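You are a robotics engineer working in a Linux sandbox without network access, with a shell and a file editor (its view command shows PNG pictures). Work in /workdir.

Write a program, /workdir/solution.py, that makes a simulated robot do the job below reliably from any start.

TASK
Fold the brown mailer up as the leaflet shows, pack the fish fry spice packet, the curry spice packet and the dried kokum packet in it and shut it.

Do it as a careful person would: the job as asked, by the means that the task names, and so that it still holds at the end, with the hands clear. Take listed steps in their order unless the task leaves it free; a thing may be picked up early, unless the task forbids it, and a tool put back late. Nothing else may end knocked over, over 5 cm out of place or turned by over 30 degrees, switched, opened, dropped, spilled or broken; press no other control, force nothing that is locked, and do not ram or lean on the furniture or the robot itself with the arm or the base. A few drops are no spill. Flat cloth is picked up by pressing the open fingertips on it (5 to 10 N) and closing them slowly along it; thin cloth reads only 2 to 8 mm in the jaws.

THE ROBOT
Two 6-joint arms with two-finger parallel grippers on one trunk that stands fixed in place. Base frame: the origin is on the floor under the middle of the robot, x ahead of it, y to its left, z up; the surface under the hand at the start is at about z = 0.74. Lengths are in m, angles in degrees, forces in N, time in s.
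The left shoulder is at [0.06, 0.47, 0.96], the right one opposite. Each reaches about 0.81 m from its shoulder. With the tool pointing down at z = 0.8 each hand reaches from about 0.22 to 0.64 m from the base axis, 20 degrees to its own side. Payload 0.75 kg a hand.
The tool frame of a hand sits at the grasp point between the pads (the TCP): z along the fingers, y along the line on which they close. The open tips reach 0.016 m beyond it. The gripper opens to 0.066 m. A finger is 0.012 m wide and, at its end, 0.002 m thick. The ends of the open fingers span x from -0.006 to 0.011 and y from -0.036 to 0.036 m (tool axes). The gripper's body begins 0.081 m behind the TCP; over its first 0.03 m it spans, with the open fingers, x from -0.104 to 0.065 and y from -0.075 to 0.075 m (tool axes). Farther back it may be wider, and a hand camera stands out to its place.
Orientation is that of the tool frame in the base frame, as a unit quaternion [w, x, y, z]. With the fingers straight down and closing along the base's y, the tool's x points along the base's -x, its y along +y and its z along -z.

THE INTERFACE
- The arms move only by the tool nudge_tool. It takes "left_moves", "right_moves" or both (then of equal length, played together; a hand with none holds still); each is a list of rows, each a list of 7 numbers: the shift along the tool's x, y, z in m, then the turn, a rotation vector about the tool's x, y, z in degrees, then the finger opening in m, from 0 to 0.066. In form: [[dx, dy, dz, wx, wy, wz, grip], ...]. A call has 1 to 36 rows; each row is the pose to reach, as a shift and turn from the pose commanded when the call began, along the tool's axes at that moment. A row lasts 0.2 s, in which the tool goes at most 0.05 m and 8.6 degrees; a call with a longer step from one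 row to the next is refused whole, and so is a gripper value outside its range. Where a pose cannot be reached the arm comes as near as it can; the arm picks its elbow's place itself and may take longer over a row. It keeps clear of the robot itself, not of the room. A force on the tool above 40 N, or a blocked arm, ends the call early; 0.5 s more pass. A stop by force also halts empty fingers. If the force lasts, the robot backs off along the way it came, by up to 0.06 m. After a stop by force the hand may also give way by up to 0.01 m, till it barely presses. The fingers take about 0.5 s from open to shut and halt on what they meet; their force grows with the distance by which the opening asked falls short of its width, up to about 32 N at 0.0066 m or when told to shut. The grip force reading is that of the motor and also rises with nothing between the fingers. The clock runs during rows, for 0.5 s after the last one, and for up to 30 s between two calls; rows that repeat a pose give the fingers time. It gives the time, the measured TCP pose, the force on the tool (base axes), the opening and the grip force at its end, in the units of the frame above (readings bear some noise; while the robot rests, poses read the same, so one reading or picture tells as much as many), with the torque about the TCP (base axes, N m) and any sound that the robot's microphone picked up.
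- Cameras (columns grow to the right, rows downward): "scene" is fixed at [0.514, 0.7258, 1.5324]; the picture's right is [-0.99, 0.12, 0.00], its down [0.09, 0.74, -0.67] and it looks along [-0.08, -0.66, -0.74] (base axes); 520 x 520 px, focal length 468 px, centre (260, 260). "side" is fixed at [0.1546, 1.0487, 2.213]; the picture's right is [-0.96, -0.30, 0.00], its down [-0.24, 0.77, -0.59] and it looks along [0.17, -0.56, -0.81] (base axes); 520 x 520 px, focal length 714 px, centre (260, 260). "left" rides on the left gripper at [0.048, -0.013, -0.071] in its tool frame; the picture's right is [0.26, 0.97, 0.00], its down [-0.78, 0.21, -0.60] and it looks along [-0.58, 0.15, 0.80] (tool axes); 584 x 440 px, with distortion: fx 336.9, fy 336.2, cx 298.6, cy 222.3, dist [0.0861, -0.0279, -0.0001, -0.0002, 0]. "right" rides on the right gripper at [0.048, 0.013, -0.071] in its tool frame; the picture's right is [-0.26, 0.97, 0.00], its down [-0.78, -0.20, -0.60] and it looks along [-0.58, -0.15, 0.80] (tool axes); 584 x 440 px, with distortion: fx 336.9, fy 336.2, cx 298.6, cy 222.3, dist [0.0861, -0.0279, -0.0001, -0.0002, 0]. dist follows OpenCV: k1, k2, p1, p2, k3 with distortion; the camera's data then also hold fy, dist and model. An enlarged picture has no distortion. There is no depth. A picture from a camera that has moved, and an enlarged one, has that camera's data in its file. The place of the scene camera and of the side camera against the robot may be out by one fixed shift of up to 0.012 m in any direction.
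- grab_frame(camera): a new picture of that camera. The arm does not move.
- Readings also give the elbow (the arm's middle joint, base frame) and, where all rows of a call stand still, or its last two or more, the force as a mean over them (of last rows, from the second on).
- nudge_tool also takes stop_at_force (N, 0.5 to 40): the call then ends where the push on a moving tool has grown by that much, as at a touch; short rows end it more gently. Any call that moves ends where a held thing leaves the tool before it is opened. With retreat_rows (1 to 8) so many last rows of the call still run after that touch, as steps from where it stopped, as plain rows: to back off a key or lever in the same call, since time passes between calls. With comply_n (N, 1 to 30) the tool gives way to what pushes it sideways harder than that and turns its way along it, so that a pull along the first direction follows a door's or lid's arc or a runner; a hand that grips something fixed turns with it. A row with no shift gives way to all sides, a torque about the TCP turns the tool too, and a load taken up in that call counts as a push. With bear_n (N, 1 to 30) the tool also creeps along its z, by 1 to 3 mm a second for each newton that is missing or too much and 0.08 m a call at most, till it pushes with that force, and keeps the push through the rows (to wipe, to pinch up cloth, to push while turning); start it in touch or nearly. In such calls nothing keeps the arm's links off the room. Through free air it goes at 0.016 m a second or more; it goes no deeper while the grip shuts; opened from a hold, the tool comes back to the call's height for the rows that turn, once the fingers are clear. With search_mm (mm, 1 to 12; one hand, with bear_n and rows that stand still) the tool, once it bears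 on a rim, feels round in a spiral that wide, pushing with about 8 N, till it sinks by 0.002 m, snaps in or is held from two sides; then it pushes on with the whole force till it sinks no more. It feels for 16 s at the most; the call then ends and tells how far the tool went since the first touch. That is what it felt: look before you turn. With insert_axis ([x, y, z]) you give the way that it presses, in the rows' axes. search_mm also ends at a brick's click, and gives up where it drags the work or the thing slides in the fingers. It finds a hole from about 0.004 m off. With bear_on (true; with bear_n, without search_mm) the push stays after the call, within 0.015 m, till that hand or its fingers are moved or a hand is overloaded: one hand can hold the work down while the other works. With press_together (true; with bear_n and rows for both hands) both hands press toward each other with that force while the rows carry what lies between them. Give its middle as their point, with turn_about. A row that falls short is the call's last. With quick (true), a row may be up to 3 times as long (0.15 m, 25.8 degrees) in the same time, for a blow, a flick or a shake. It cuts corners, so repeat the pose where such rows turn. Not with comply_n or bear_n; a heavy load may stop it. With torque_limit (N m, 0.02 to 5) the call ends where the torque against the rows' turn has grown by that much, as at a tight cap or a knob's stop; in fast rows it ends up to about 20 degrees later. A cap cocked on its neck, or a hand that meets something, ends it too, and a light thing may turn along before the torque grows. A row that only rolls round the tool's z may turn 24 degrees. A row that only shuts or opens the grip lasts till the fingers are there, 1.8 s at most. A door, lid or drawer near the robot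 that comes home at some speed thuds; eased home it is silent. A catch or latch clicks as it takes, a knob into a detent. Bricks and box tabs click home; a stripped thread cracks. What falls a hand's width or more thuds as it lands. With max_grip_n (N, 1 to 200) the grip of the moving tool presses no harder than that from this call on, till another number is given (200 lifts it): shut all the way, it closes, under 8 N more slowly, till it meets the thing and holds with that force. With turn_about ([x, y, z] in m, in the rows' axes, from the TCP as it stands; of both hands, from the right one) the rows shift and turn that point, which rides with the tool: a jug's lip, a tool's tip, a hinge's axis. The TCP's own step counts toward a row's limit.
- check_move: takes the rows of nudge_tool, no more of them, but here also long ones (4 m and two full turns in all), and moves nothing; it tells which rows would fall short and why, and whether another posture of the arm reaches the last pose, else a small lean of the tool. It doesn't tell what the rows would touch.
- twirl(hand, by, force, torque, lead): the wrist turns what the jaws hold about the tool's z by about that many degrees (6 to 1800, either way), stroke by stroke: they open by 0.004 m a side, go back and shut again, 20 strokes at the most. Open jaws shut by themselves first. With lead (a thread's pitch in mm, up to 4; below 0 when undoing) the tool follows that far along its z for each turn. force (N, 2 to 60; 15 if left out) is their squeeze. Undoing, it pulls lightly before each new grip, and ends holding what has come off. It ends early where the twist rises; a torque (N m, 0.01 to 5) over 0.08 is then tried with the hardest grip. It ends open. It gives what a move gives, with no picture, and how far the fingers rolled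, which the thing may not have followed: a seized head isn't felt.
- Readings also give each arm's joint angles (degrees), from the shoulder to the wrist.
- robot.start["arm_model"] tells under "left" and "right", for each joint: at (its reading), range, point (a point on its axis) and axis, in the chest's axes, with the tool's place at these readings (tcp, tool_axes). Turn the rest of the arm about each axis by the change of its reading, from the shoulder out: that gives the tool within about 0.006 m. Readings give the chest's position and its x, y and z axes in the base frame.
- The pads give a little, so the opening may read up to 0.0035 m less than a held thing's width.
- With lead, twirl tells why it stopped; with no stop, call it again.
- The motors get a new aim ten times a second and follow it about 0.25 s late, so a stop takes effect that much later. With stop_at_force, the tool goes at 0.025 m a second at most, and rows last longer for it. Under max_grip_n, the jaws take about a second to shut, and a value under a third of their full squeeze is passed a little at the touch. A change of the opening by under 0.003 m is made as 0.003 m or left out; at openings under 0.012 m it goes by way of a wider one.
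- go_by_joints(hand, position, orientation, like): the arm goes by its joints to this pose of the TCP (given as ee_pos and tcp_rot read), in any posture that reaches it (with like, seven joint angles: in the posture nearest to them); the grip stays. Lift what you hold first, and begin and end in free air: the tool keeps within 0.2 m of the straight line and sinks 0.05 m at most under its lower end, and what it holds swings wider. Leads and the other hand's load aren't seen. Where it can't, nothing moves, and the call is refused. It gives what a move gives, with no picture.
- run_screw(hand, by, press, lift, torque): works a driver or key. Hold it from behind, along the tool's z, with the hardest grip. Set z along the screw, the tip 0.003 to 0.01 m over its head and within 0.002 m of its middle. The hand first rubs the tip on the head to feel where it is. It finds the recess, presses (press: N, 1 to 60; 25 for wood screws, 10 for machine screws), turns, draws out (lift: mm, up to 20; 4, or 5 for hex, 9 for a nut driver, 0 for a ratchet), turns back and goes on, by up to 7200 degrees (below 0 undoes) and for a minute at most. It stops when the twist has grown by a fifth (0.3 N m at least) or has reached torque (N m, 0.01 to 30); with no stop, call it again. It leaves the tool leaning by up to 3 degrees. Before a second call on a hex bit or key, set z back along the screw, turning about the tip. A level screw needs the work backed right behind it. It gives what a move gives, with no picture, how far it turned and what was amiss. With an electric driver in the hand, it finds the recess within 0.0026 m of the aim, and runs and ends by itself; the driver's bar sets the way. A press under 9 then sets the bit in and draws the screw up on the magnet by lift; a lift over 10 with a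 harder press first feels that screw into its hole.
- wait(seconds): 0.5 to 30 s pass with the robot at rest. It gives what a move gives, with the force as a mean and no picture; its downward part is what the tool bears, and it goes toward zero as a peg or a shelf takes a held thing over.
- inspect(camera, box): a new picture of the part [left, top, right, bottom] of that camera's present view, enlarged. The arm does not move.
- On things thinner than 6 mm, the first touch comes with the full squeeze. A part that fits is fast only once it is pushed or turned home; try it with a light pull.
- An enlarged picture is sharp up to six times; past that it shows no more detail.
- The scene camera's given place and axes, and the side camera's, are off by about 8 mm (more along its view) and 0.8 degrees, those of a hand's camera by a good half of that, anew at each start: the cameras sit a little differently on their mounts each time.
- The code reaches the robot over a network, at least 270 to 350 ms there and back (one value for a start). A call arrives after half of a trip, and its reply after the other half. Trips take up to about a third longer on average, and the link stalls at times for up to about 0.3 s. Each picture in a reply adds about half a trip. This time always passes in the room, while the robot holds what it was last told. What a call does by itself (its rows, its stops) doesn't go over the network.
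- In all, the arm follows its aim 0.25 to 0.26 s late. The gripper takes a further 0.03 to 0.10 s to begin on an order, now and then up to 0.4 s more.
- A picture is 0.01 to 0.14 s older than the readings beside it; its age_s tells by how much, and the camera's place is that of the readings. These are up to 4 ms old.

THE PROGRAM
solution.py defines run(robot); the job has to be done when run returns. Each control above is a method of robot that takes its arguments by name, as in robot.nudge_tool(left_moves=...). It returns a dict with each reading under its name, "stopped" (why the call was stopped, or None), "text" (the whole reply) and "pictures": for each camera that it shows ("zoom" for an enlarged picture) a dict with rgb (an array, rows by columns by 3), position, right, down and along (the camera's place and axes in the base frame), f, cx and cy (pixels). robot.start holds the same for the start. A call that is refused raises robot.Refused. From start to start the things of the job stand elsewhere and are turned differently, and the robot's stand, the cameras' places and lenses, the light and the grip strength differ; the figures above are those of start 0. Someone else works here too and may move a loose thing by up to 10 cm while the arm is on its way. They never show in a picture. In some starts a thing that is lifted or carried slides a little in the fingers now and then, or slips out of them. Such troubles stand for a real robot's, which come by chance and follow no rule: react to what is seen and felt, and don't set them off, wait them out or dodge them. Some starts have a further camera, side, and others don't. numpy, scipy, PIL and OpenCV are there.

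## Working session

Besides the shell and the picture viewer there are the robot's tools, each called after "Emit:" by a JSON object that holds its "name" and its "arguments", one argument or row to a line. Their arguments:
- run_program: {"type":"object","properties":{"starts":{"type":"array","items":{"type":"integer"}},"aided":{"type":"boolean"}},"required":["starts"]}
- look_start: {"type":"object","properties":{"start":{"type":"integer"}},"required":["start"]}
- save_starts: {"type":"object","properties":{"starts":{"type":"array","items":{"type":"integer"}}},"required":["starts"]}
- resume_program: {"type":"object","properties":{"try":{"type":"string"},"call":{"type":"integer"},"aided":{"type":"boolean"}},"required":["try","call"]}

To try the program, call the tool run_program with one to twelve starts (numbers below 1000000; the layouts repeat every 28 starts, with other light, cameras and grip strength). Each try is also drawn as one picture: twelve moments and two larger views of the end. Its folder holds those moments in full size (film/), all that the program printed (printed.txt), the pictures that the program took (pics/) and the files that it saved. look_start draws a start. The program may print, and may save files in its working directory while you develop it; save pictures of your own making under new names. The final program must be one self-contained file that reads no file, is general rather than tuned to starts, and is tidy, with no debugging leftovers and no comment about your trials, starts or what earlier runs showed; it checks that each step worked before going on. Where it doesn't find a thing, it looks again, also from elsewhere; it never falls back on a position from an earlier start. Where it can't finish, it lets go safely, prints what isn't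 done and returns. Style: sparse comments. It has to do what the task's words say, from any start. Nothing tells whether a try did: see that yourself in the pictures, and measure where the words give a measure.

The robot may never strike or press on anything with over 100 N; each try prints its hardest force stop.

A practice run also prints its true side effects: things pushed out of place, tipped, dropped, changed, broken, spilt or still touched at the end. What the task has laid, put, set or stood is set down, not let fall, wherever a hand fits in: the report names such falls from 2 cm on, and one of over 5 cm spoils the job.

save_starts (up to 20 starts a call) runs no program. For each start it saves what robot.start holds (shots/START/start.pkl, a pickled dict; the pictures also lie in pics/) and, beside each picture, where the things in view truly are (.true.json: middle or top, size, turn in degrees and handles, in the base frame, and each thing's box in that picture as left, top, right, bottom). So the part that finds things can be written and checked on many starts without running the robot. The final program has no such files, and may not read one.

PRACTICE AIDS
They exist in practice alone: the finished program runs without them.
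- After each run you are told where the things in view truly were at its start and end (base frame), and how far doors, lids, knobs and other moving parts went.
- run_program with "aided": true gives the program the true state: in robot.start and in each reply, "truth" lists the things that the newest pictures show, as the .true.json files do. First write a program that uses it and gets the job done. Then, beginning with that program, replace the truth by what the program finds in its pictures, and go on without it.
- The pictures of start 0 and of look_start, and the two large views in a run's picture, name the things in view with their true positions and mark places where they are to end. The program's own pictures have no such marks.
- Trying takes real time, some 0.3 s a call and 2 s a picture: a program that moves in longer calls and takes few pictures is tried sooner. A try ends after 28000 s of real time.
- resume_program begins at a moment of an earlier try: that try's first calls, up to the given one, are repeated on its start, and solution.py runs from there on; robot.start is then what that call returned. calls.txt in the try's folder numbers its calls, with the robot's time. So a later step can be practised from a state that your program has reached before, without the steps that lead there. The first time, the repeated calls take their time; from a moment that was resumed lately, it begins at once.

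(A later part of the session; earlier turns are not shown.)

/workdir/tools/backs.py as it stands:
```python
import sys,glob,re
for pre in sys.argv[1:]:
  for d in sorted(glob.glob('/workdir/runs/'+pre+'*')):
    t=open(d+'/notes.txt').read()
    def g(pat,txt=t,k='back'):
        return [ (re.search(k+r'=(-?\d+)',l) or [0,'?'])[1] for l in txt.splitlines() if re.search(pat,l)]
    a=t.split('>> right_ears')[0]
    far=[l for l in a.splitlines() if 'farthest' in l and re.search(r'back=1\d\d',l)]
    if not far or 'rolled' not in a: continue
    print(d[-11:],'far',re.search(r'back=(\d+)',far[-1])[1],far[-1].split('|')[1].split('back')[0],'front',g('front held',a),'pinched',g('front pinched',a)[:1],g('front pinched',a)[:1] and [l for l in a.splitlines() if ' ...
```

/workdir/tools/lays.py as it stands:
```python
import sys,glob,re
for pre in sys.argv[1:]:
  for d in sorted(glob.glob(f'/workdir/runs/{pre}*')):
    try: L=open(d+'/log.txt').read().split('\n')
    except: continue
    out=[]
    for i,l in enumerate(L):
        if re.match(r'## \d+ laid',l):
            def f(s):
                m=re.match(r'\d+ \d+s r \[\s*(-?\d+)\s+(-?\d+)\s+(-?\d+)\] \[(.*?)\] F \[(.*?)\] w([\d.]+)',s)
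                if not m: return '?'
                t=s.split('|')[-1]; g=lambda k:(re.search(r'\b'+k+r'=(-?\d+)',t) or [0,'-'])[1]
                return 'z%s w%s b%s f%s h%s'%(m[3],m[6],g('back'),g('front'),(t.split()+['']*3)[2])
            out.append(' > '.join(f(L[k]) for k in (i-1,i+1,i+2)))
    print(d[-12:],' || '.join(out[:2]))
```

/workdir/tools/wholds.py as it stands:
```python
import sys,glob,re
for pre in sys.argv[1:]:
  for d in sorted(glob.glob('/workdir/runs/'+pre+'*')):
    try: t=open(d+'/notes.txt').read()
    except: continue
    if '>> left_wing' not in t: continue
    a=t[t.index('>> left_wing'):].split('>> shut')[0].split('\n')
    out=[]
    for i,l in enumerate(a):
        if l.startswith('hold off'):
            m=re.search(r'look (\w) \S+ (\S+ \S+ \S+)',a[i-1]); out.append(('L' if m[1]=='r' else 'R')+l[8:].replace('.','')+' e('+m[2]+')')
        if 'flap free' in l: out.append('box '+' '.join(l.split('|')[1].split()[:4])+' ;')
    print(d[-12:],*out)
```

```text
truly, parts that move: brown mailer right outer wall turns from 90 (shut) to 0 (open) degrees: -0 at the start, -0.1 to 90.3 on the way, 89.6 at the end; brown mailer right front ear turns from 90 (shut) to 0 (open) degrees: -0 at the start, -13.9 to 172 on the way, 89.5 at the end; brown mailer right wall top turns from 90 (shut) to 0 (open) degrees: 0 at the start, -0.2 to 99 on the way, 93.3 at the end; brown mailer right back ear turns from 90 (shut) to 0 (open) degrees: 0 at the start, -58.9 to 172 on the way, 89.5 at the end; brown mailer front wall turns from 90 (shut) to 0 (open) degrees: -0 at the start, -0 to 136.8 on the way, 89.3 at the end; brown mailer back wall turns from 90 (shut) to 0 (open) degrees: -0 at the start, -0 to 155.4 on the way, 91 at the end; brown mailer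 right inner wall turns from 90 (shut) to 0 (open) degrees: 0 at the start, 0 to 110.7 on the way, 86 at the end; brown mailer right lid wing turns from 90 (shut) to 0 (open) degrees: 0 at the start, -5.2 to 172 on the way, 93.3 at the end

start 130: the program ran to its end; ended at 751 s after 381 calls; force stops 0; side effects: none; picture: runs/094_start130/film.png
truly, at the start (base frame, m): brown mailer middle [0.451, 0.259, 0.741], turned -70.0 degrees; fish fry spice packet middle [0.614, -0.249, 0.752], turned 67.0 degrees; brown mailer inside top [0.454, 0.26, 0.743], turned -70.0 degrees; curry spice packet middle [0.529, -0.207, 0.752], turned 60.0 degrees; dried kokum packet middle [0.444, -0.165, 0.752], turned 66.0 degrees; brown mailer front wall middle [0.368, 0.228, 0.741], turned to -0.0 degrees (shut 90.0, open 0.0); brown mailer right front ear middle [0.412, 0.114, 0.741], turned to -0.0 degrees (shut 90.0, open 0.0); brown mailer right outer wall middle [0.499, 0.127, 0.741], turned to -0.0 degrees (shut 90.0, open 0.0); brown mailer left front ear middle [0.327, 0.344, 0.741], turned to -0.0 degrees (shut 90.0, open 0.0); brown mailer right wall top middle [0.513, 0.09, 0.741], turned to 0.0 degrees (shut 90.0, open 0.0); brown mailer back wall middle [0.533, 0.289, 0.741], turned to -0.0 degrees (shut 90.0, open 0.0); brown mailer left outer wall middle [0.402, 0.39, 0.741], turned to -0.0 degrees (shut 90.0, open 0.0); brown mailer right back ear middle [0.574, 0.173, 0.741], turned to 0.0 degrees (shut 90.0, open 0.0); brown mailer right inner wall middle [0.526, 0.053, 0.741], turned to 0.0 degrees (shut 90.0, open 0.0); brown mailer left wall top middle [0.389, 0.428, 0.741], turned to 0.0 degrees (shut 90.0, open 0.0); brown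 mailer left back ear middle [0.49, 0.404, 0.741], turned to 0.0 degrees (shut 90.0, open 0.0)
truly, at the end (base frame, m): brown mailer middle [0.314, 0.12, 0.741], turned -86.0 degrees; fish fry spice packet middle [0.312, 0.119, 0.751], turned -86.0 degrees; curry spice packet middle [0.314, 0.112, 0.767], turned 95.0 degrees; dried kokum packet middle [0.314, 0.115, 0.783], turned 93.0 degrees; brown mailer left wall top middle [0.307, 0.22, 0.814], turned to 92.0 degrees (shut 90.0, open 0.0); brown mailer left outer wall middle [0.307, 0.223, 0.778], turned to 89.6 degrees (shut 90.0, open 0.0); brown mailer left lid wing middle [0.31, 0.21, 0.786], turned to 93.1 degrees (shut 90.0, open 0.0); brown mailer left inner wall middle [0.308, 0.216, 0.779], turned to 87.4 degrees (shut 90.0, open 0.0); brown mailer left front ear middle [0.278, 0.218, 0.777], turned to 89.5 degrees (shut 90.0, open 0.0); brown mailer left back ear middle [0.335, 0.221, 0.776], turned to 89.5 degrees (shut 90.0, open 0.0); brown mailer right wall top middle [0.32, 0.02, 0.814], turned to 93.4 degrees (shut 90.0, open 0.0); brown mailer right outer wall middle [0.321, 0.016, 0.778], turned to 89.6 degrees (shut 90.0, open 0.0); brown mailer right front ear middle [0.291, 0.018, 0.777], turned to 89.5 degrees (shut 90.0, open 0.0); brown mailer right inner wall middle [0.32, 0.023, 0.778], turned to 86.0 degrees (shut 90.0, open 0.0); brown mailer right lid wing middle [0.322, 0.029, 0.786], turned to 93.2 degrees (shut 90.0, open 0.0); brown mailer lid middle [0.314, 0.12, 0.812], turned to 91.4 degrees (shut 90.0, open 0.0)
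truly, parts that move: brown mailer front wall turns from 90 (shut) to 0 (open) degrees: -0 at the start, -0 to 133.3 on the way, 89.3 at the end; brown mailer right front ear turns from 90 (shut) to 0 (open) degrees: -0 at the start, -15.3 to 172 on the way, 89.5 at the end; brown mailer right outer wall turns from 90 (shut) to 0 (open) degrees: -0 at the start, -0.5 to 90.3 on the way, 89.6 at the end; brown mailer left front ear turns from 90 (shut) to 0 (open) degrees: -0 at the start, -0.1 to 172 on the way, 89.5 at the end; brown mailer right wall top turns from 90 (shut) to 0 (open) degrees: 0 at the start, -0.3 to 99.1 on the way, 93.4 at the end; brown mailer back wall turns from 90 (shut) to 0 (open) degrees: -0 at the start, -0.1 to 152.8 on the way, 91 at the end; brown mailer left outer wall turns from 90 (shut) to 0 (open) degrees: -0 at the start, -0 to 90.4 on the way, 89.6 at the end; brown mailer right back ear turns from 90 (shut) to 0 (open) degrees: 0 at the start, -50 to 172 on the way, 89.5 at the end

start 135: the program ran to its end; ended at 712 s after 369 calls; force stops 0; side effects: none; picture: runs/094_start135/film.png
truly, at the start (base frame, m): brown mailer middle [0.397, 0.313, 0.741], turned -111.0 degrees; fish fry spice packet middle [0.327, -0.259, 0.752], turned 6.0 degrees; brown mailer inside top [0.4, 0.312, 0.743], turned -111.0 degrees; curry spice packet middle [0.322, -0.164, 0.752], turned -1.0 degrees; dried kokum packet middle [0.317, -0.069, 0.752], turned 5.0 degrees; brown mailer right outer wall middle [0.347, 0.183, 0.741], turned to -0.0 degrees (shut 90.0, open 0.0); brown mailer right wall top middle [0.332, 0.145, 0.741], turned to 0.0 degrees (shut 90.0, open 0.0); brown mailer right back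 ear middle [0.434, 0.168, 0.741], turned to 0.0 degrees (shut 90.0, open 0.0); brown mailer front wall middle [0.315, 0.345, 0.741], turned to -0.0 degrees (shut 90.0, open 0.0); brown mailer right inner wall middle [0.319, 0.109, 0.741], turned to 0.0 degrees (shut 90.0, open 0.0); brown mailer back wall middle [0.479, 0.282, 0.741], turned to -0.0 degrees (shut 90.0, open 0.0); brown mailer right lid wing middle [0.516, 0.141, 0.741], turned to 0.0 degrees (shut 90.0, open 0.0); brown mailer lid middle [0.56, 0.251, 0.741], turned to -0.0 degrees (shut 90.0, open 0.0); narrow parcel tray middle [0.322, -0.164, 0.745], turned 3.0 degrees; brown mailer left front ear middle [0.359, 0.459, 0.741], turned to -0.0 degrees (shut 90.0, open 0.0); brown mailer left outer wall middle [0.446, 0.444, 0.741], turned to -0.0 degrees (shut 90.0, open 0.0)
truly, at the end (base frame, m): brown mailer middle [0.316, 0.113, 0.741], turned -88.0 degrees; fish fry spice packet middle [0.314, 0.115, 0.751], turned 93.0 degrees; curry spice packet middle [0.315, 0.114, 0.767], turned -87.0 degrees; dried kokum packet middle [0.315, 0.118, 0.783], turned 92.0 degrees; brown mailer left wall top middle [0.312, 0.213, 0.814], turned to 92.3 degrees (shut 90.0, open 0.0); narrow parcel tray middle [0.322, -0.173, 0.745], turned 1.0 degrees; brown mailer left outer wall middle [0.312, 0.217, 0.778], turned to 89.6 degrees (shut 90.0, open 0.0); brown mailer left lid wing middle [0.315, 0.204, 0.786], turned to 92.9 degrees (shut 90.0, open 0.0); brown mailer left front ear middle [0.283, 0.212, 0.777], turned to 89.5 degrees (shut 90.0, open 0.0); brown mailer left inner wall middle [0.312, 0.21, 0.779], turned to 87.1 degrees (shut 90.0, open 0.0); brown mailer left back ear middle [0.34,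 0.214, 0.776], turned to 89.5 degrees (shut 90.0, open 0.0); brown mailer right wall top middle [0.32, 0.013, 0.814], turned to 93.8 degrees (shut 90.0, open 0.0); brown mailer right outer wall middle [0.32, 0.01, 0.778], turned to 89.6 degrees (shut 90.0, open 0.0); brown mailer right inner wall middle [0.32, 0.017, 0.778], turned to 85.7 degrees (shut 90.0, open 0.0); brown mailer right lid wing middle [0.322, 0.023, 0.786], turned to 92.7 degrees (shut 90.0, open 0.0); brown mailer lid middle [0.316, 0.113, 0.812], turned to 91.4 degrees (shut 90.0, open 0.0)
truly, parts that move: brown mailer right outer wall turns from 90 (shut) to 0 (open) degrees: -0 at the start, -0.5 to 90.3 on the way, 89.6 at the end; brown mailer right wall top turns from 90 (shut) to 0 (open) degrees: 0 at the start, -0.2 to 98.9 on the way, 93.8 at the end; brown mailer right back ear turns from 90 (shut) to 0 (open) degrees: 0 at the start, -57.3 to 172 on the way, 89.5 at the end; brown mailer front wall turns from 90 (shut) to 0 (open) degrees: -0 at the start, -0 to 137.9 on the way, 89.3 at the end; brown mailer right inner wall turns from 90 (shut) to 0 (open) degrees: 0 at the start, -0.2 to 110.9 on the way, 85.7 at the end; brown mailer back wall turns from 90 (shut) to 0 (open) degrees: -0 at the start, -0 to 154.9 on the way, 91 at the end; brown mailer right lid wing turns from 90 (shut) to 0 (open) degrees: 0 at the start, -4 to 172 on the way, 92.7 at the end; brown mailer lid turns from 90 (shut) to 0 (open) degrees: -0 at the start, -64.4 to 91.5 on the way, 91.4 at the end

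start 6: the program ran to its end; ended at 744 s after 377 calls; force stops 0; side effects: none; picture: runs/094_start6/film.png
truly, at the start (base frame, m): brown mailer middle [0.376, 0.271, 0.741], turned -112.0 degrees; fish fry spice packet middle [0.43, -0.269, 0.752], turned -79.0 degrees; brown mailer inside top [0.38, 0.27, 0.743], turned -112.0 degrees; curry spice packet middle [0.524, -0.255, 0.752], turned -86.0 degrees; dried kokum packet middle [0.618, -0.241, 0.752], turned -80.0 degrees; brown mailer right inner wall middle [0.295, 0.068, 0.741], turned to 0.0 degrees (shut 90.0, open 0.0); brown mailer right outer wall middle [0.324, 0.141, 0.741], turned to -0.0 degrees (shut 90.0, open 0.0); brown mailer right front ear middle [0.25, 0.189, 0.741], turned to -0.0 degrees (shut 90.0, open 0.0); brown mailer right wall top middle [0.309, 0.104, 0.741], turned to 0.0 degrees (shut 90.0, open 0.0); narrow parcel tray middle [0.524, -0.255, 0.745], turned -82.0 degrees; brown mailer right back ear middle [0.411, 0.125, 0.741], turned to 0.0 degrees (shut 90.0, open 0.0); brown mailer front wall middle [0.294, 0.304, 0.741], turned to 0.0 degrees (shut 90.0, open 0.0); brown mailer back wall middle [0.458, 0.238, 0.741], turned to -0.0 degrees (shut 90.0, open 0.0); brown mailer right lid wing middle [0.493, 0.096, 0.741], turned to 0.0 degrees (shut 90.0, open 0.0); brown mailer lid middle [0.538, 0.206, 0.741], turned to -0.0 degrees (shut 90.0, open 0.0); brown mailer left front ear middle [0.341, 0.417, 0.741], turned to -0.0 degrees (shut 90.0, open 0.0)
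truly, at the end (base frame, m): brown mailer middle [0.326, 0.115, 0.741], turned -87.0 degrees; fish fry spice packet middle [0.326, 0.124, 0.751], turned -86.0 degrees; brown mailer inside top [0.33, 0.116, 0.743], turned -87.0 degrees; curry spice packet middle [0.325, 0.117, 0.767], turned -86.0 degrees; dried kokum packet middle [0.325, 0.117, 0.783], turned -86.0 degrees; brown mailer left wall top middle [0.321, 0.215, 0.814], turned to 92.0 degrees (shut 90.0, open 0.0); brown mailer left outer wall middle [0.32, 0.219, 0.778], turned to 89.6 degrees (shut 90.0, open 0.0); brown mailer left lid wing middle [0.323, 0.206, 0.786], turned to 92.8 degrees (shut 90.0, open 0.0); brown mailer left front ear middle [0.292, 0.214, 0.777], turned to 89.5 degrees (shut 90.0, open 0.0); brown mailer left inner wall middle [0.321, 0.212, 0.779], turned to 87.4 degrees (shut 90.0, open 0.0); brown mailer left back ear middle [0.349, 0.217, 0.776], turned to 89.5 degrees (shut 90.0, open 0.0); brown mailer right wall top middle [0.331, 0.015, 0.814], turned to 93.4 degrees (shut 90.0, open 0.0); brown mailer right outer wall middle [0.331, 0.012, 0.778], turned to 89.6 degrees (shut 90.0, open 0.0); brown mailer right front ear middle [0.302, 0.014, 0.777], turned to 89.5 degrees (shut 90.0, open 0.0); brown mailer right inner wall middle [0.331, 0.019, 0.778], turned to 86.0 degrees (shut 90.0, open 0.0); brown mailer right lid wing middle [0.333, 0.025, 0.786], turned to 93.3 degrees (shut 90.0, open 0.0)
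truly, parts that move: brown mailer right inner wall turns from 90 (shut) to 0 (open) degrees: 0 at the start, 0 to 110.4 on the way, 86 at the end; brown mailer right outer wall turns from 90 (shut) to 0 (open) degrees: -0 at the start, -0.2 to 90.3 on the way, 89.6 at the end; brown mailer right front ear turns from 90 (shut) to 0 (open) degrees: -0 at the start, -1.4 to 172 on the way, 89.5 at the end; brown mailer right wall top turns from 90 (shut) to 0 (open) degrees: 0 at the start, -0.2 to 99.1 on the way, 93.4 at the end; brown mailer right back ear turns from 90 (shut) to 0 (open) degrees: 0 at the start, -40.4 to 172 on the way, 89.5 at the end; brown mailer front wall turns from 90 (shut) to 0 (open) degrees: 0 at the start, 0 to 131.6 on the way, 89.3 at the end; brown mailer back wall turns from 90 (shut) to 0 (open) degrees: -0 at the start, -0 to 150.2 on the way, 91 at the end; brown mailer right lid wing turns from 90 (shut) to 0 (open) degrees: 0 at the start, -2.3 to 172 on the way, 93.3 at the end

start 100: the program ran to its end; ended at 717 s after 368 calls; force stops 0; side effects: none; picture: runs/094_start100/film.png
truly, at the start (base frame, m): brown mailer middle [0.308, 0.189, 0.741], turned -127.0 degrees; fish fry spice packet middle [0.586, -0.201, 0.752], turned 140.0 degrees; brown mailer inside top [0.311, 0.187, 0.743], turned -127.0 degrees; curry spice packet middle [0.521, -0.27, 0.752], turned 133.0 degrees; dried kokum packet middle [0.456, -0.339, 0.752], turned 139.0 degrees; brown mailer right back ear middle [0.304, 0.039, 0.741], turned to 0.0 degrees (shut 90.0, open 0.0); brown mailer back wall middle [0.379, 0.136, 0.741], turned to -0.0 degrees (shut 90.0, open 0.0); brown mailer right lid wing middle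 [0.376, -0.01, 0.741], turned to 0.0 degrees (shut 90.0, open 0.0); brown mailer lid middle [0.448, 0.085, 0.741], turned to -0.0 degrees (shut 90.0, open 0.0); narrow parcel tray middle [0.521, -0.27, 0.745], turned 137.0 degrees; brown mailer right outer wall middle [0.224, 0.077, 0.741], turned to -0.0 degrees (shut 90.0, open 0.0); brown mailer right wall top middle [0.2, 0.045, 0.741], turned to -0.0 degrees (shut 90.0, open 0.0); brown mailer right inner wall middle [0.177, 0.014, 0.741], turned to -0.0 degrees (shut 90.0, open 0.0); brown mailer tuck flap middle [0.514, 0.035, 0.741], turned to -0.0 degrees (shut 90.0, open 0.0); brown mailer right front ear middle [0.165, 0.143, 0.741], turned to -0.0 degrees (shut 90.0, open 0.0); brown mailer left back ear middle [0.451, 0.236, 0.741], turned to 0.0 degrees (shut 90.0, open 0.0)
truly, at the end (base frame, m): brown mailer middle [0.326, 0.111, 0.741], turned -87.0 degrees; fish fry spice packet middle [0.326, 0.117, 0.751], turned 94.0 degrees; brown mailer inside top [0.33, 0.112, 0.743], turned -87.0 degrees; curry spice packet middle [0.327, 0.112, 0.767], turned 92.0 degrees; brown mailer left wall top middle [0.321, 0.211, 0.814], turned to 92.3 degrees (shut 90.0, open 0.0); brown mailer left outer wall middle [0.321, 0.215, 0.778], turned to 89.6 degrees (shut 90.0, open 0.0); brown mailer left lid wing middle [0.324, 0.202, 0.786], turned to 93.1 degrees (shut 90.0, open 0.0); brown mailer left front ear middle [0.292, 0.21, 0.777], turned to 89.5 degrees (shut 90.0, open 0.0); brown mailer left inner wall middle [0.322, 0.208, 0.779], turned to 87.1 degrees (shut 90.0, open 0.0); brown mailer left back ear middle [0.349, 0.213, 0.776], turned to 89.5 degrees (shut 90.0, open 0.0); brown mailer right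 wall top middle [0.331, 0.011, 0.814], turned to 93.8 degrees (shut 90.0, open 0.0); brown mailer right outer wall middle [0.331, 0.008, 0.778], turned to 89.6 degrees (shut 90.0, open 0.0); brown mailer right front ear middle [0.301, 0.01, 0.777], turned to 89.5 degrees (shut 90.0, open 0.0); brown mailer right inner wall middle [0.33, 0.015, 0.778], turned to 85.6 degrees (shut 90.0, open 0.0); brown mailer right lid wing middle [0.332, 0.021, 0.786], turned to 93.0 degrees (shut 90.0, open 0.0); brown mailer right back ear middle [0.358, 0.013, 0.776], turned to 89.5 degrees (shut 90.0, open 0.0)
truly, parts that move: brown mailer right back ear turns from 90 (shut) to 0 (open) degrees: 0 at the start, -42.5 to 172 on the way, 89.5 at the end; brown mailer back wall turns from 90 (shut) to 0 (open) degrees: -0 at the start, -0 to 150.7 on the way, 91 at the end; brown mailer right lid wing turns from 90 (shut) to 0 (open) degrees: 0 at the start, -2 to 172 on the way, 93 at the end; brown mailer lid turns from 90 (shut) to 0 (open) degrees: -0 at the start, -60.6 to 91.5 on the way, 91.4 at the end; brown mailer right outer wall turns from 90 (shut) to 0 (open) degrees: -0 at the start, -0.1 to 90.3 on the way, 89.6 at the end; brown mailer right wall top turns from 90 (shut) to 0 (open) degrees: -0 at the start, -0.2 to 99.1 on the way, 93.8 at the end; brown mailer right inner wall turns from 90 (shut) to 0 (open) degrees: -0 at the start, -0 to 111 on the way, 85.6 at the end; brown mailer tuck flap turns from 90 (shut) to 0 (open) degrees: -0 at the start, -4.2 to 128.9 on the way, 88.3 at the end

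start 108: the program ran to its end; ended at 801 s after 414 calls; force stops 0; side effects: none; picture: runs/094_start108/film.png
truly, at the start (base frame, m): brown mailer middle [0.358, 0.204, 0.741], turned -54.0 degrees; fish fry spice packet middle [0.406, -0.256, 0.752], turned -100.0 degrees; brown mailer inside top [0.361, 0.206, 0.743], turned -54.0 degrees; curry spice packet middle [0.498, -0.277, 0.752], turned -107.0 degrees; dried kokum packet middle [0.591, -0.298, 0.752], turned -101.0 degrees; narrow parcel tray middle [0.498, -0.277, 0.745], turned -103.0 degrees; brown mailer front wall middle [0.287, 0.153, 0.741], turned to -0.0 degrees (shut 90.0, open 0.0); brown mailer right front ear middle [0.36, 0.054, 0.741], turned to -0.0 degrees (shut 90.0, open 0.0); brown mailer right outer wall middle [0.44, 0.091, 0.741], turned to -0.0 degrees (shut 90.0, open 0.0); brown mailer right wall top middle [0.463, 0.058, 0.741], turned to 0.0 degrees (shut 90.0, open 0.0); brown mailer back wall middle [0.429, 0.256, 0.741], turned to -0.0 degrees (shut 90.0, open 0.0); brown mailer left front ear middle [0.216, 0.253, 0.741], turned to -0.0 degrees (shut 90.0, open 0.0); brown mailer right back ear middle [0.5, 0.155, 0.741], turned to 0.0 degrees (shut 90.0, open 0.0); brown mailer right inner wall middle [0.486, 0.027, 0.741], turned to 0.0 degrees (shut 90.0, open 0.0); brown mailer left outer wall middle [0.276, 0.318, 0.741], turned to -0.0 degrees (shut 90.0, open 0.0); brown mailer left back ear middle [0.356, 0.354, 0.741], turned to 0.0 degrees (shut 90.0, open 0.0)
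truly, at the end (base frame, m): brown mailer middle [0.319, 0.117, 0.741], turned -86.0 degrees; fish fry spice packet middle [0.318, 0.119, 0.751], turned -85.0 degrees; brown mailer inside top [0.323, 0.117, 0.743], turned -86.0 degrees; curry spice packet middle [0.32, 0.116, 0.767], turned -87.0 degrees; dried kokum packet middle [0.317, 0.115, 0.783], turned -86.0 degrees; brown mailer left wall top middle [0.312, 0.217, 0.814], turned to 91.5 degrees (shut 90.0, open 0.0); brown mailer left outer wall middle [0.312, 0.22, 0.778], turned to 89.6 degrees (shut 90.0, open 0.0); brown mailer left lid wing middle [0.315, 0.207, 0.786], turned to 93.2 degrees (shut 90.0, open 0.0); brown mailer left inner wall middle [0.313, 0.213, 0.779], turned to 88.0 degrees (shut 90.0, open 0.0); brown mailer left front ear middle [0.283, 0.215, 0.777], turned to 89.5 degrees (shut 90.0, open 0.0); brown mailer left back ear middle [0.34, 0.219, 0.776], turned to 89.5 degrees (shut 90.0, open 0.0); brown mailer right wall top middle [0.326, 0.017, 0.814], turned to 94.1 degrees (shut 90.0, open 0.0); brown mailer right outer wall middle [0.326, 0.014, 0.778], turned to 89.6 degrees (shut 90.0, open 0.0); brown mailer right front ear middle [0.297, 0.015, 0.777], turned to 89.5 degrees (shut 90.0, open 0.0); brown mailer lid middle [0.319, 0.117, 0.812], turned to 91.4 degrees (shut 90.0, open 0.0); brown mailer right inner wall middle [0.326, 0.021, 0.778], turned to 85.3 degrees (shut 90.0, open 0.0)
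truly, parts that move: brown mailer front wall turns from 90 (shut) to 0 (open) degrees: -0 at the start, -0 to 135.4 on the way, 89.3 at the end; brown mailer right front ear turns from 90 (shut) to 0 (open) degrees: -0 at the start, -16.6 to 172 on the way, 89.5 at the end; brown mailer right outer wall turns from 90 (shut) to 0 (open) degrees: -0 at the start, -0.4 to 90.3 on the way, 89.6 at the end; brown mailer right wall top turns from 90 (shut) to 0 (open) degrees: 0 at the start, -0.2 to 99.2 on the way, 94.1 at the end; brown mailer back wall turns from 90 (shut) to 0 (open) degrees: -0 at the start, -0 to 153.4 on the way, 91 at the end; brown mailer left front ear turns from 90 (shut) to 0 (open) degrees: -0 at the start, -1.4 to 172 on the way, 89.5 at the end; brown mailer right back ear turns from 90 (shut) to 0 (open) degrees: 0 at the start, -52 to 172 on the way, 89.5 at the end; brown mailer right inner wall turns from 90 (shut) to 0 (open) degrees: 0 at the start, 0 to 110 on the way, 85.3 at the end

start 117: the program ran to its end; ended at 752 s after 378 calls; force stops 0; side effects: none; picture: runs/094_start117/film.png
truly, at the start (base frame, m): brown mailer middle [0.388, 0.196, 0.741], turned -65.0 degrees; fish fry spice packet middle [0.463, -0.199, 0.752], turned -135.0 degrees; brown mailer inside top [0.391, 0.198, 0.743], turned -65.0 degrees; curry spice packet middle [0.526, -0.27, 0.752], turned -142.0 degrees; dried kokum packet middle [0.589, -0.34, 0.752], turned -136.0 degrees; brown mailer front wall middle [0.308, 0.159, 0.741], turned to -0.0 degrees (shut 90.0, open 0.0); brown mailer right front ear middle [0.362, 0.048, 0.741], turned to -0.0 degrees (shut 90.0, open 0.0); brown mailer right outer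 wall middle [0.447, 0.07, 0.741], turned to -0.0 degrees (shut 90.0, open 0.0); brown mailer right wall top middle [0.465, 0.033, 0.741], turned to 0.0 degrees (shut 90.0, open 0.0); brown mailer left front ear middle [0.257, 0.27, 0.741], turned to -0.0 degrees (shut 90.0, open 0.0); narrow parcel tray middle [0.526, -0.27, 0.745], turned -138.0 degrees; brown mailer back wall middle [0.467, 0.234, 0.741], turned to -0.0 degrees (shut 90.0, open 0.0); brown mailer right back ear middle [0.518, 0.122, 0.741], turned to 0.0 degrees (shut 90.0, open 0.0); brown mailer right inner wall middle [0.481, -0.002, 0.741], turned to 0.0 degrees (shut 90.0, open 0.0); brown mailer left outer wall middle [0.328, 0.323, 0.741], turned to -0.0 degrees (shut 90.0, open 0.0); brown mailer left back ear middle [0.413, 0.344, 0.741], turned to 0.0 degrees (shut 90.0, open 0.0)
truly, at the end (base frame, m): brown mailer middle [0.318, 0.108, 0.741], turned -88.0 degrees; fish fry spice packet middle [0.318, 0.108, 0.751], turned -88.0 degrees; brown mailer inside top [0.322, 0.108, 0.743], turned -88.0 degrees; curry spice packet middle [0.321, 0.101, 0.767], turned -89.0 degrees; dried kokum packet middle [0.319, 0.11, 0.783], turned -88.0 degrees; brown mailer left wall top middle [0.315, 0.208, 0.814], turned to 91.6 degrees (shut 90.0, open 0.0); brown mailer left outer wall middle [0.315, 0.211, 0.778], turned to 89.6 degrees (shut 90.0, open 0.0); brown mailer left lid wing middle [0.318, 0.199, 0.786], turned to 93.2 degrees (shut 90.0, open 0.0); brown mailer left front ear middle [0.286, 0.207, 0.777], turned to 89.5 degrees (shut 90.0, open 0.0); brown mailer left inner wall middle [0.315, 0.204, 0.779], turned to 87.8 degrees (shut 90.0, open 0.0); brown mailer left back ear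 middle [0.343, 0.209, 0.776], turned to 89.5 degrees (shut 90.0, open 0.0); brown mailer right wall top middle [0.322, 0.008, 0.814], turned to 93.9 degrees (shut 90.0, open 0.0); brown mailer right outer wall middle [0.322, 0.005, 0.778], turned to 89.6 degrees (shut 90.0, open 0.0); brown mailer right front ear middle [0.293, 0.007, 0.777], turned to 89.5 degrees (shut 90.0, open 0.0); brown mailer right lid wing middle [0.324, 0.017, 0.786], turned to 92.7 degrees (shut 90.0, open 0.0); brown mailer right inner wall middle [0.322, 0.012, 0.778], turned to 85.6 degrees (shut 90.0, open 0.0)
truly, parts that move: brown mailer front wall turns from 90 (shut) to 0 (open) degrees: -0 at the start, -0 to 138 on the way, 89.3 at the end; brown mailer right front ear turns from 90 (shut) to 0 (open) degrees: -0 at the start, -7 to 172 on the way, 89.5 at the end; brown mailer right outer wall turns from 90 (shut) to 0 (open) degrees: -0 at the start, -0.3 to 90.3 on the way, 89.6 at the end; brown mailer right wall top turns from 90 (shut) to 0 (open) degrees: 0 at the start, -0.2 to 99 on the way, 93.9 at the end; brown mailer left front ear turns from 90 (shut) to 0 (open) degrees: -0 at the start, -6.9 to 172 on the way, 89.5 at the end; brown mailer back wall turns from 90 (shut) to 0 (open) degrees: -0 at the start, -0 to 150.2 on the way, 91 at the end; brown mailer right back ear turns from 90 (shut) to 0 (open) degrees: 0 at the start, -40.3 to 172 on the way, 89.5 at the end; brown mailer right inner wall turns from 90 (shut) to 0 (open) degrees: 0 at the start, 0 to 110.4 on the way, 85.6 at the end

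start 124: the program ran to its end; ended at 716 s after 371 calls; force stops 0; side effects: none; picture: runs/094_start124/film.png
truly, at the start (base frame, m): brown mailer middle [0.257, 0.034, 0.741], turned -101.0 degrees; fish fry spice packet middle [0.495, -0.31, 0.752], turned 81.0 degrees; brown mailer inside top [0.261, 0.033, 0.743], turned -101.0 degrees; curry spice packet middle [0.402, -0.29, 0.752], turned 74.0 degrees; dried kokum packet middle [0.309, -0.271, 0.752], turned 80.0 degrees; brown mailer back wall middle [0.344, 0.016, 0.741], turned to -0.0 degrees (shut 90.0, open 0.0); brown mailer lid middle [0.428, -0.001, 0.741], turned to -0.0 degrees (shut 90.0, open 0.0); brown mailer left back ear middle [0.366, 0.137, 0.741], turned to 0.0 degrees (shut 90.0, open 0.0); brown mailer right back ear middle [0.318, -0.104, 0.741], turned to 0.0 degrees (shut 90.0, open 0.0); brown mailer left lid wing middle [0.451, 0.116, 0.741], turned to 0.0 degrees (shut 90.0, open 0.0); brown mailer right lid wing middle [0.404, -0.117, 0.741], turned to 0.0 degrees (shut 90.0, open 0.0); brown mailer left outer wall middle [0.285, 0.171, 0.741], turned to -0.0 degrees (shut 90.0, open 0.0); brown mailer tuck flap middle [0.509, -0.017, 0.741], turned to -0.0 degrees (shut 90.0, open 0.0); brown mailer right outer wall middle [0.23, -0.104, 0.741], turned to -0.0 degrees (shut 90.0, open 0.0); brown mailer front wall middle [0.171, 0.051, 0.741], turned to -0.0 degrees (shut 90.0, open 0.0); brown mailer left wall top middle [0.293, 0.21, 0.741], turned to 0.0 degrees (shut 90.0, open 0.0)
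truly, at the end (base frame, m): brown mailer middle [0.31, 0.109, 0.741], turned -88.0 degrees; fish fry spice packet middle [0.31, 0.116, 0.751], turned 94.0 degrees; brown mailer inside top [0.314, 0.109, 0.743], turned -88.0 degrees; curry spice packet middle [0.309, 0.113, 0.767], turned 93.0 degrees; dried kokum packet middle [0.309, 0.108, 0.783], turned 91.0 degrees; brown mailer left wall top middle [0.306, 0.209, 0.814], turned to 90.6 degrees (shut 90.0, open 0.0); brown mailer left outer wall middle [0.306, 0.213, 0.778], turned to 89.6 degrees (shut 90.0, open 0.0); brown mailer left lid wing middle [0.309, 0.2, 0.786], turned to 92.2 degrees (shut 90.0, open 0.0); brown mailer left front ear middle [0.277, 0.208, 0.777], turned to 89.5 degrees (shut 90.0, open 0.0); brown mailer left inner wall middle [0.306, 0.206, 0.779], turned to 88.9 degrees (shut 90.0, open 0.0); brown mailer left back ear middle [0.334, 0.21, 0.776], turned to 89.5 degrees (shut 90.0, open 0.0); narrow parcel tray middle [0.402, -0.29, 0.745], turned 78.0 degrees; brown mailer right wall top middle [0.314, 0.009, 0.814], turned to 93.2 degrees (shut 90.0, open 0.0); brown mailer right outer wall middle [0.314, 0.006, 0.778], turned to 89.6 degrees (shut 90.0, open 0.0); brown mailer right front ear middle [0.285, 0.008, 0.777], turned to 89.5 degrees (shut 90.0, open 0.0); brown mailer right inner wall middle [0.314, 0.013, 0.779], turned to 86.2 degrees (shut 90.0, open 0.0)
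truly, parts that move: brown mailer back wall turns from 90 (shut) to 0 (open) degrees: -0 at the start, -0 to 149.2 on the way, 91 at the end; brown mailer lid turns from 90 (shut) to 0 (open) degrees: -0 at the start, -59.5 to 91.5 on the way, 91.4 at the end; brown mailer left back ear turns from 90 (shut) to 0 (open) degrees: 0 at the start, -36 to 172 on the way, 89.5 at the end; brown mailer right back ear turns from 90 (shut) to 0 (open) degrees: 0 at the start, -36 to 172 on the way, 89.5 at the end; brown mailer left lid wing turns from 90 (shut) to 0 (open) degrees: 0 at the start, -21.8 to 172 on the way, 92.2 at the end; brown mailer right lid wing turns from 90 (shut) to 0 (open) degrees: 0 at the start, -0.8 to 172 on the way, 93 at the end; brown mailer left outer wall turns from 90 (shut) to 0 (open) degrees: -0 at the start, -0 to 90.4 on the way, 89.6 at the end; brown mailer tuck flap turns from 90 (shut) to 0 (open) degrees: -0 at the start, -1.9 to 132.7 on the way, 88.3 at the end

start 121: the program ran to its end; ended at 722 s after 360 calls; force stops 0; side effects: none; picture: runs/094_start121/film.png
truly, at the start (base frame, m): brown mailer middle [0.328, 0.069, 0.741], turned -105.0 degrees; fish fry spice packet middle [0.421, -0.37, 0.752], turned -52.0 degrees; brown mailer inside top [0.332, 0.068, 0.743], turned -105.0 degrees; curry spice packet middle [0.499, -0.316, 0.752], turned -59.0 degrees; dried kokum packet middle [0.577, -0.261, 0.752], turned -53.0 degrees; brown mailer back wall middle [0.413, 0.046, 0.741], turned to -0.0 degrees (shut 90.0, open 0.0); brown mailer right back ear middle [0.379, -0.072, 0.741], turned to 0.0 degrees (shut 90.0, open 0.0); brown mailer right outer wall middle [0.291,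 -0.066, 0.741], turned to -0.0 degrees (shut 90.0, open 0.0); brown mailer front wall middle [0.244, 0.092, 0.741], turned to -0.0 degrees (shut 90.0, open 0.0); brown mailer lid middle [0.496, 0.023, 0.741], turned to -0.0 degrees (shut 90.0, open 0.0); brown mailer right front ear middle [0.212, -0.026, 0.741], turned to -0.0 degrees (shut 90.0, open 0.0); brown mailer left back ear middle [0.444, 0.165, 0.741], turned to 0.0 degrees (shut 90.0, open 0.0); brown mailer right wall top middle [0.281, -0.104, 0.741], turned to 0.0 degrees (shut 90.0, open 0.0); brown mailer left outer wall middle [0.365, 0.204, 0.741], turned to -0.0 degrees (shut 90.0, open 0.0); brown mailer right lid wing middle [0.464, -0.091, 0.741], turned to 0.0 degrees (shut 90.0, open 0.0); brown mailer left front ear middle [0.277, 0.21, 0.741], turned to -0.0 degrees (shut 90.0, open 0.0)
truly, at the end (base frame, m): brown mailer middle [0.324, 0.111, 0.741], turned -88.0 degrees; fish fry spice packet middle [0.323, 0.12, 0.751], turned -87.0 degrees; brown mailer inside top [0.328, 0.111, 0.743], turned -88.0 degrees; curry spice packet middle [0.324, 0.112, 0.767], turned -88.0 degrees; dried kokum packet middle [0.322, 0.111, 0.783], turned -88.0 degrees; brown mailer left wall top middle [0.321, 0.211, 0.814], turned to 91.1 degrees (shut 90.0, open 0.0); brown mailer left outer wall middle [0.32, 0.214, 0.778], turned to 89.6 degrees (shut 90.0, open 0.0); brown mailer left lid wing middle [0.323, 0.201, 0.786], turned to 93.3 degrees (shut 90.0, open 0.0); brown mailer left front ear middle [0.292, 0.21, 0.777], turned to 89.5 degrees (shut 90.0, open 0.0); brown mailer left inner wall middle [0.321, 0.207, 0.779], turned to 88.3 degrees (shut 90.0, open 0.0); brown mailer left back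 ear middle [0.349, 0.212, 0.776], turned to 89.5 degrees (shut 90.0, open 0.0); brown mailer right wall top middle [0.327, 0.01, 0.814], turned to 93.5 degrees (shut 90.0, open 0.0); brown mailer right outer wall middle [0.327, 0.007, 0.778], turned to 89.6 degrees (shut 90.0, open 0.0); brown mailer right front ear middle [0.298, 0.01, 0.777], turned to 89.5 degrees (shut 90.0, open 0.0); brown mailer right lid wing middle [0.329, 0.02, 0.786], turned to 92.0 degrees (shut 90.0, open 0.0); brown mailer right inner wall middle [0.327, 0.014, 0.778], turned to 85.9 degrees (shut 90.0, open 0.0)
truly, parts that move: brown mailer back wall turns from 90 (shut) to 0 (open) degrees: -0 at the start, -0 to 151.4 on the way, 91 at the end; brown mailer right back ear turns from 90 (shut) to 0 (open) degrees: 0 at the start, -45 to 172 on the way, 89.5 at the end; brown mailer right outer wall turns from 90 (shut) to 0 (open) degrees: -0 at the start, -0.4 to 90.3 on the way, 89.6 at the end; brown mailer front wall turns from 90 (shut) to 0 (open) degrees: -0 at the start, -0 to 132.5 on the way, 89.3 at the end; brown mailer lid turns from 90 (shut) to 0 (open) degrees: -0 at the start, -62.3 to 91.5 on the way, 91.4 at the end; brown mailer right front ear turns from 90 (shut) to 0 (open) degrees: -0 at the start, -16.6 to 172 on the way, 89.5 at the end; brown mailer left back ear turns from 90 (shut) to 0 (open) degrees: 0 at the start, -37.3 to 172 on the way, 89.5 at the end; brown mailer right wall top turns from 90 (shut) to 0 (open) degrees: 0 at the start, -0.2 to 99.1 on the way, 93.5 at the end

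start 123: the program ran to its end; ended at 760 s after 375 calls; force stops 0; side effects: none; picture: runs/094_start123/film.png
truly, at the start (base frame, m): brown mailer middle [0.342, 0.041, 0.741], turned -94.0 degrees; fish fry spice packet middle [0.364, -0.317, 0.752], turned -81.0 degrees; brown mailer inside top [0.346, 0.041, 0.743], turned -94.0 degrees; curry spice packet middle [0.459, -0.307, 0.752], turned -88.0 degrees; dried kokum packet middle [0.553, -0.296, 0.752], turned -82.0 degrees; narrow parcel tray middle [0.459, -0.307, 0.745], turned -84.0 degrees; brown mailer back wall middle [0.43, 0.034, 0.741], turned to -0.0 degrees (shut 90.0, open 0.0); brown mailer right inner wall middle [0.325, -0.177, 0.741], turned to 0.0 degrees (shut 90.0, open 0.0); brown mailer front wall middle [0.254, 0.048, 0.741], turned to -0.0 degrees (shut 90.0, open 0.0); brown mailer right outer wall middle [0.331, -0.099, 0.741], turned to -0.0 degrees (shut 90.0, open 0.0); brown mailer right back ear middle [0.419, -0.088, 0.741], turned to 0.0 degrees (shut 90.0, open 0.0); brown mailer right front ear middle [0.246, -0.075, 0.741], turned to -0.0 degrees (shut 90.0, open 0.0); brown mailer right wall top middle [0.328, -0.138, 0.741], turned to 0.0 degrees (shut 90.0, open 0.0); brown mailer left outer wall middle [0.353, 0.18, 0.741], turned to -0.0 degrees (shut 90.0, open 0.0); brown mailer left back ear middle [0.438, 0.157, 0.741], turned to 0.0 degrees (shut 90.0, open 0.0); brown mailer lid middle [0.516, 0.027, 0.741], turned to -0.0 degrees (shut 90.0, open 0.0)
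truly, at the end (base frame, m): brown mailer middle [0.296, 0.1, 0.741], turned -86.0 degrees; brown mailer inside top [0.3, 0.1, 0.743], turned -86.0 degrees; curry spice packet middle [0.303, 0.105, 0.767], turned -87.0 degrees; dried kokum packet middle [0.307, 0.104, 0.783], turned -88.0 degrees; brown mailer left wall top middle [0.288, 0.2, 0.814], turned to 90.7 degrees (shut 90.0, open 0.0); brown mailer left outer wall middle [0.288, 0.203, 0.778], turned to 89.6 degrees (shut 90.0, open 0.0); brown mailer left back ear middle [0.316, 0.202, 0.776], turned to 89.5 degrees (shut 90.0, open 0.0); brown mailer left lid wing middle [0.292, 0.191, 0.786], turned to 93.1 degrees (shut 90.0, open 0.0); brown mailer left inner wall middle [0.289, 0.196, 0.779], turned to 88.7 degrees (shut 90.0, open 0.0); brown mailer left front ear middle [0.259, 0.198, 0.777], turned to 89.5 degrees (shut 90.0, open 0.0); brown mailer right wall top middle [0.304, 0.0, 0.814], turned to 92.8 degrees (shut 90.0, open 0.0); brown mailer right outer wall middle [0.304, -0.003, 0.778], turned to 89.6 degrees (shut 90.0, open 0.0); brown mailer right front ear middle [0.275, -0.002, 0.777], turned to 89.5 degrees (shut 90.0, open 0.0); narrow parcel tray middle [0.459, -0.307, 0.745], turned -84.0 degrees; brown mailer right inner wall middle [0.303, 0.004, 0.779], turned to 86.6 degrees (shut 90.0, open 0.0); brown mailer right lid wing middle [0.305, 0.01, 0.786], turned to 93.2 degrees (shut 90.0, open 0.0)
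truly, parts that move: brown mailer back wall turns from 90 (shut) to 0 (open) degrees: -0 at the start, -0 to 153.9 on the way, 91 at the end; brown mailer right inner wall turns from 90 (shut) to 0 (open) degrees: 0 at the start, 0 to 110.7 on the way, 86.6 at the end; brown mailer front wall turns from 90 (shut) to 0 (open) degrees: -0 at the start, -0 to 135.8 on the way, 89.3 at the end; brown mailer right outer wall turns from 90 (shut) to 0 (open) degrees: -0 at the start, -0.4 to 90.3 on the way, 89.6 at the end; brown mailer right back ear turns from 90 (shut) to 0 (open) degrees: 0 at the start, -53.8 to 172 on the way, 89.5 at the end; brown mailer right front ear turns from 90 (shut) to 0 (open) degrees: -0 at the start, -2.6 to 172 on the way, 89.5 at the end; brown mailer right wall top turns from 90 (shut) to 0 (open) degrees: 0 at the start, -0.1 to 99.1 on the way, 92.8 at the end; brown mailer left outer wall turns from 90 (shut) to 0 (open) degrees: -0 at the start, -0 to 90.4 on the way, 89.6 at the end
```

```bash
cd /workdir; ./sm 094 | cut -c1-260; python3 tools/backs.py 094 | cut -c1-200; python3 tools/wholds.py 094; python3 tools/lays.py 094 | cut -c1-200; grep -h inside runs/094*/notes.txt | cut -c1-100 | awk '$0 !~ /tilt 0$/ || / 0  in/'
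```

```text
094_start100 ('end', 717) back_wall:161 left_wing:29
094_start108 ('end', 800) front_wall:159 pack:112 left_wing:28
094_start117 ('end', 752) left_wing:67
094_start121 ('end', 721) left_wing:29
094_start123 ('end', 759) left_ears:41 left_wing:70
094_start124 ('end', 715) back_wall:149 left_wing:28
094_start125 ('end', 824) back_wall:200 front_wall:98 pack:129 left_wing:30
094_start126 ('end', 694) pack:115 left_wing:29
094_start127 ('end', 703) left_ears:41 left_wing:28
094_start130 ('end', 750) front_wall:96 left_latch:61 pack:104 left_wing:29
094_start135 ('end', 712) back_wall:153 left_wing:29
094_start6 ('end', 743) back_wall:157 front_wall:99 left_wing:29
94_start100 far 151  389 241 -1 0/0  front ['79'] pinched ['77']  404 236 0 -7/1 ear ['83'] roll ['82'] press ['87']
94_start108 far 153  383 238 -1 1/0  front ['82', '81'] pinched ['79']  391 234 0 -5/0 ear ['85'] roll ['84'] press ['84', '86']
94_start117 far 150  391 236 -1 -2/0  front ['78'] pinched ['77']  401 235 0 -9/0 ear ['?'] roll ['82'] press ['83', '87']
94_start121 far 151  388 235 -1 1/0  front ['79'] pinched ['77']  401 232 0 -4/0 ear ['84'] roll ['83'] press ['83', '87']
94_start123 far 154  379 236 -1 2/0  front ['81'] pinched ['79']  396 234 0 -8/0 ear ['85'] roll ['85'] press ['85', '88']
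94_start124 far 149  377 237 -1 -1/0  front ['77'] pinched ['75']  380 234 0 -6/0 ear ['82'] roll ['81'] press ['81', '82']
94_start125 far 147  397 237 -1 -5/0  front ['79'] pinched ['76']  399 231 -1 -7/ ear ['83'] roll ['82'] press ['83', '87']
94_start126 far 151  379 238 -1 2/0  front ['79'] pinched ['78']  389 234 0 -4/0 ear ['84'] roll ['83'] press ['87']
94_start127 far 155  388 233 -1 -1/0  front ['81'] pinched ['80']  403 232 0 -6/0 ear ['86'] roll ['85'] press ['86', '87']
94_start130 far 153  392 242 -1 -3/0  front ['80'] pinched ['78']  401 238 0 -7/0 ear ['84'] roll ['84'] press ['84', '84', '88']
94_start135 far 155  385 242 -1 -2/0  front ['81'] pinched ['80']  397 241 0 -9/0 ear ['86'] roll ['86'] press ['88']
/094_start6 far 150  394 242 -1 -2/0  front ['77'] pinched ['75']  396 242 0 -5/1 ear ['83'] roll ['81'] press ['81', '81']
094_start100 R [-3  1  3] e(-5 0 0.6) box 330 111 -1 3/0 ; L [-3  7  3] e(-1 -3 -0.2) box 329 109 0 3/0 ;
094_start108 R [ 1 -2  3] e(-2 1 0.9) box 328 114 -1 2/0 ; L [1 6 6] e(-4 -4 -1.2) box 326 112 1 3/2 ;
094_start117 R [ 1 -2  4] e(-5 10 2.5) box 325 106 -1 1/0 ; R [ 2 -6  4] e(1 7 1.5) box 325 106 -1 1/0 ; L [1 7 3] e(-2 1 -0.6) box 323 103 0 2/0 ;
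094_start121 R [-2 -4  3] e(-5 7 -0.4) box 328 109 -1 2/0 ; L [-0 10  7] e(-5 -0 -0.5) box 327 108 -1 2/0 ;
094_start123 R [ 0 -2  0] e(0 5 -0.8) box 305 97 -1 5/0 ; R [-1 -3  4] e(2 1 -0.0) box 305 97 -1 5/0 ; L [1 4 2] e(-1 -1 -0.4) box 301 97 -1 4/0 ;
094_start124 R [ 1 -1  2] e(11 2 0.1) box 314 109 -1 2/0 ; L [-4  3  4] e(14 3 0.6) box 313 107 0 2/1 ;
094_start125 R [ 0 -1  3] e(-4 5 1.6) box 332 110 -1 2/0 ; L [-4  7  2] e(-1 1 0.2) box 331 109 0 2/0 ;
094_start126 R [-2  1  3] e(3 3 0.4) box 322 110 -1 2/0 ; L [-1  7  5] e(2 -3 0.1) box 320 109 0 2/1 ;
094_start127 R [-0 -2  3] e(1 7 1.9) box 331 109 -1 2/0 ; L [-0  5  4] e(0 2 -0.4) box 330 107 0 3/0 ;
094_start130 R [-1 -1  1] e(1 -1 0.7) box 322 117 -1 3/0 ; L [ 3  9 -1] e(0 -7 -0.2) box 320 114 1 3/1 ;
094_start135 R [ 0 -1  8] e(-0 1 1.8) box 323 111 -1 2/0 ; L [-4  3  6] e(4 -1 1.5) box 321 109 0 2/1 ;
s/094_start6 R [-1 -1  4] e(-7 1 0.4) box 331 116 -1 3/0 ; L [-1  8  2] e(-6 -7 -1.6) box 329 114 0 3/0 ;
094_start100 z791 w55.4 b89 f90 h-1 > z790 w60.2 b89 f89 h-1 > z800 w40.1 b89 f89 h-1 || z794 w55.4 b89 f89 h-1 > z793 w61.2 b89 f89 h-1 > z808 w40.1 b89 f89 h-1
094_start108 z794 w55.4 b89 f90 h-1 > z792 w59.3 b89 f89 h-1 > z805 w40.6 b89 f89 h-1 || z798 w55.4 b89 f89 h-1 > z795 w61.2 b89 f89 h-1 > z806 w40.2 b89 f89 h-1
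094_start117 z796 w55.1 b89 f90 h-1 > z791 w61.2 b89 f89 h-1 > z800 w40.0 b89 f89 h-1 || z794 w55.4 b89 f89 h-1 > z791 w60.9 b89 f89 h-1 > z807 w39.7 b89 f89 h-1
094_start121 z796 w55.4 b89 f90 h-1 > z793 w61.3 b89 f89 h-1 > z799 w40.2 b89 f89 h-1 || z796 w55.4 b89 f89 h-1 > z793 w61.3 b89 f89 h-1 > z805 w40.2 b89 f89 h-1
094_start123 z792 w55.4 b89 f90 h0 > z790 w59.8 b89 f89 h-1 > z800 w40.0 b89 f89 h-1 || z796 w55.4 b89 f89 h-1 > z794 w61.1 b89 f89 h-1 > z808 w40.3 b89 f89 h-1
094_start124 z794 w55.4 b89 f90 h0 > z792 w59.1 b89 f89 h-1 > z801 w40.2 b89 f89 h-1 || z797 w55.4 b89 f89 h-1 > z793 w61.3 b89 f89 h-1 > z806 w40.2 b89 f89 h-1
094_start125 z794 w55.3 b89 f89 h0 > z794 w59.3 b89 f89 h-1 > z798 w40.3 b89 f89 h-1 || z798 w55.3 b89 f89 h-1 > z796 w61.4 b89 f89 h-1 > z807 w40.3 b89 f89 h-1
094_start126 z794 w55.2 b89 f90 h-1 > z791 w61.2 b89 f89 h-1 > z802 w40.3 b89 f89 h-1 || z797 w55.2 b89 f89 h-1 > z793 w61.2 b89 f89 h-1 > z806 w40.3 b89 f89 h-1
094_start127 z795 w55.2 b89 f90 h0 > z795 w60.3 b87 f87 h-1 > z797 w39.7 b89 f89 h-1 || z794 w55.2 b89 f89 h-1 > z793 w61.1 b89 f89 h-1 > z807 w40.1 b89 f89 h-1
094_start130 z790 w55.4 b89 f90 h0 > z790 w61.3 b88 f89 h-1 > z803 w40.2 b89 f89 h-1 || z794 w55.4 b89 f89 h-1 > z792 w59.1 b89 f89 h-1 > z808 w40.2 b89 f89 h-1
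094_start135 z795 w55.4 b89 f89 h-1 > z793 w60.4 b89 f89 h-1 > z800 w39.6 b89 f89 h-1 || z796 w55.4 b89 f89 h-1 > z795 w61.4 b89 f89 h-1 > z808 w40.3 b89 f89 h-1
s/094_start6 z795 w55.4 b89 f89 h-1 > z793 w60.7 b88 f89 h-1 > z798 w39.6 b89 f89 h-1 || z798 w55.4 b89 f89 h-1 > z793 w60.4 b89 f89 h-1 > z809 w39.6 b89 f89 h-1
inside dried kokum 0  in box [ 189. -401.   12.] yaw 77 tilt 0
inside dried kokum 0  in box [ 143. -287.   12.] yaw 104 tilt 0
inside fish fry 0  in box [ 203. -336.   12.] yaw 84 tilt 0
```

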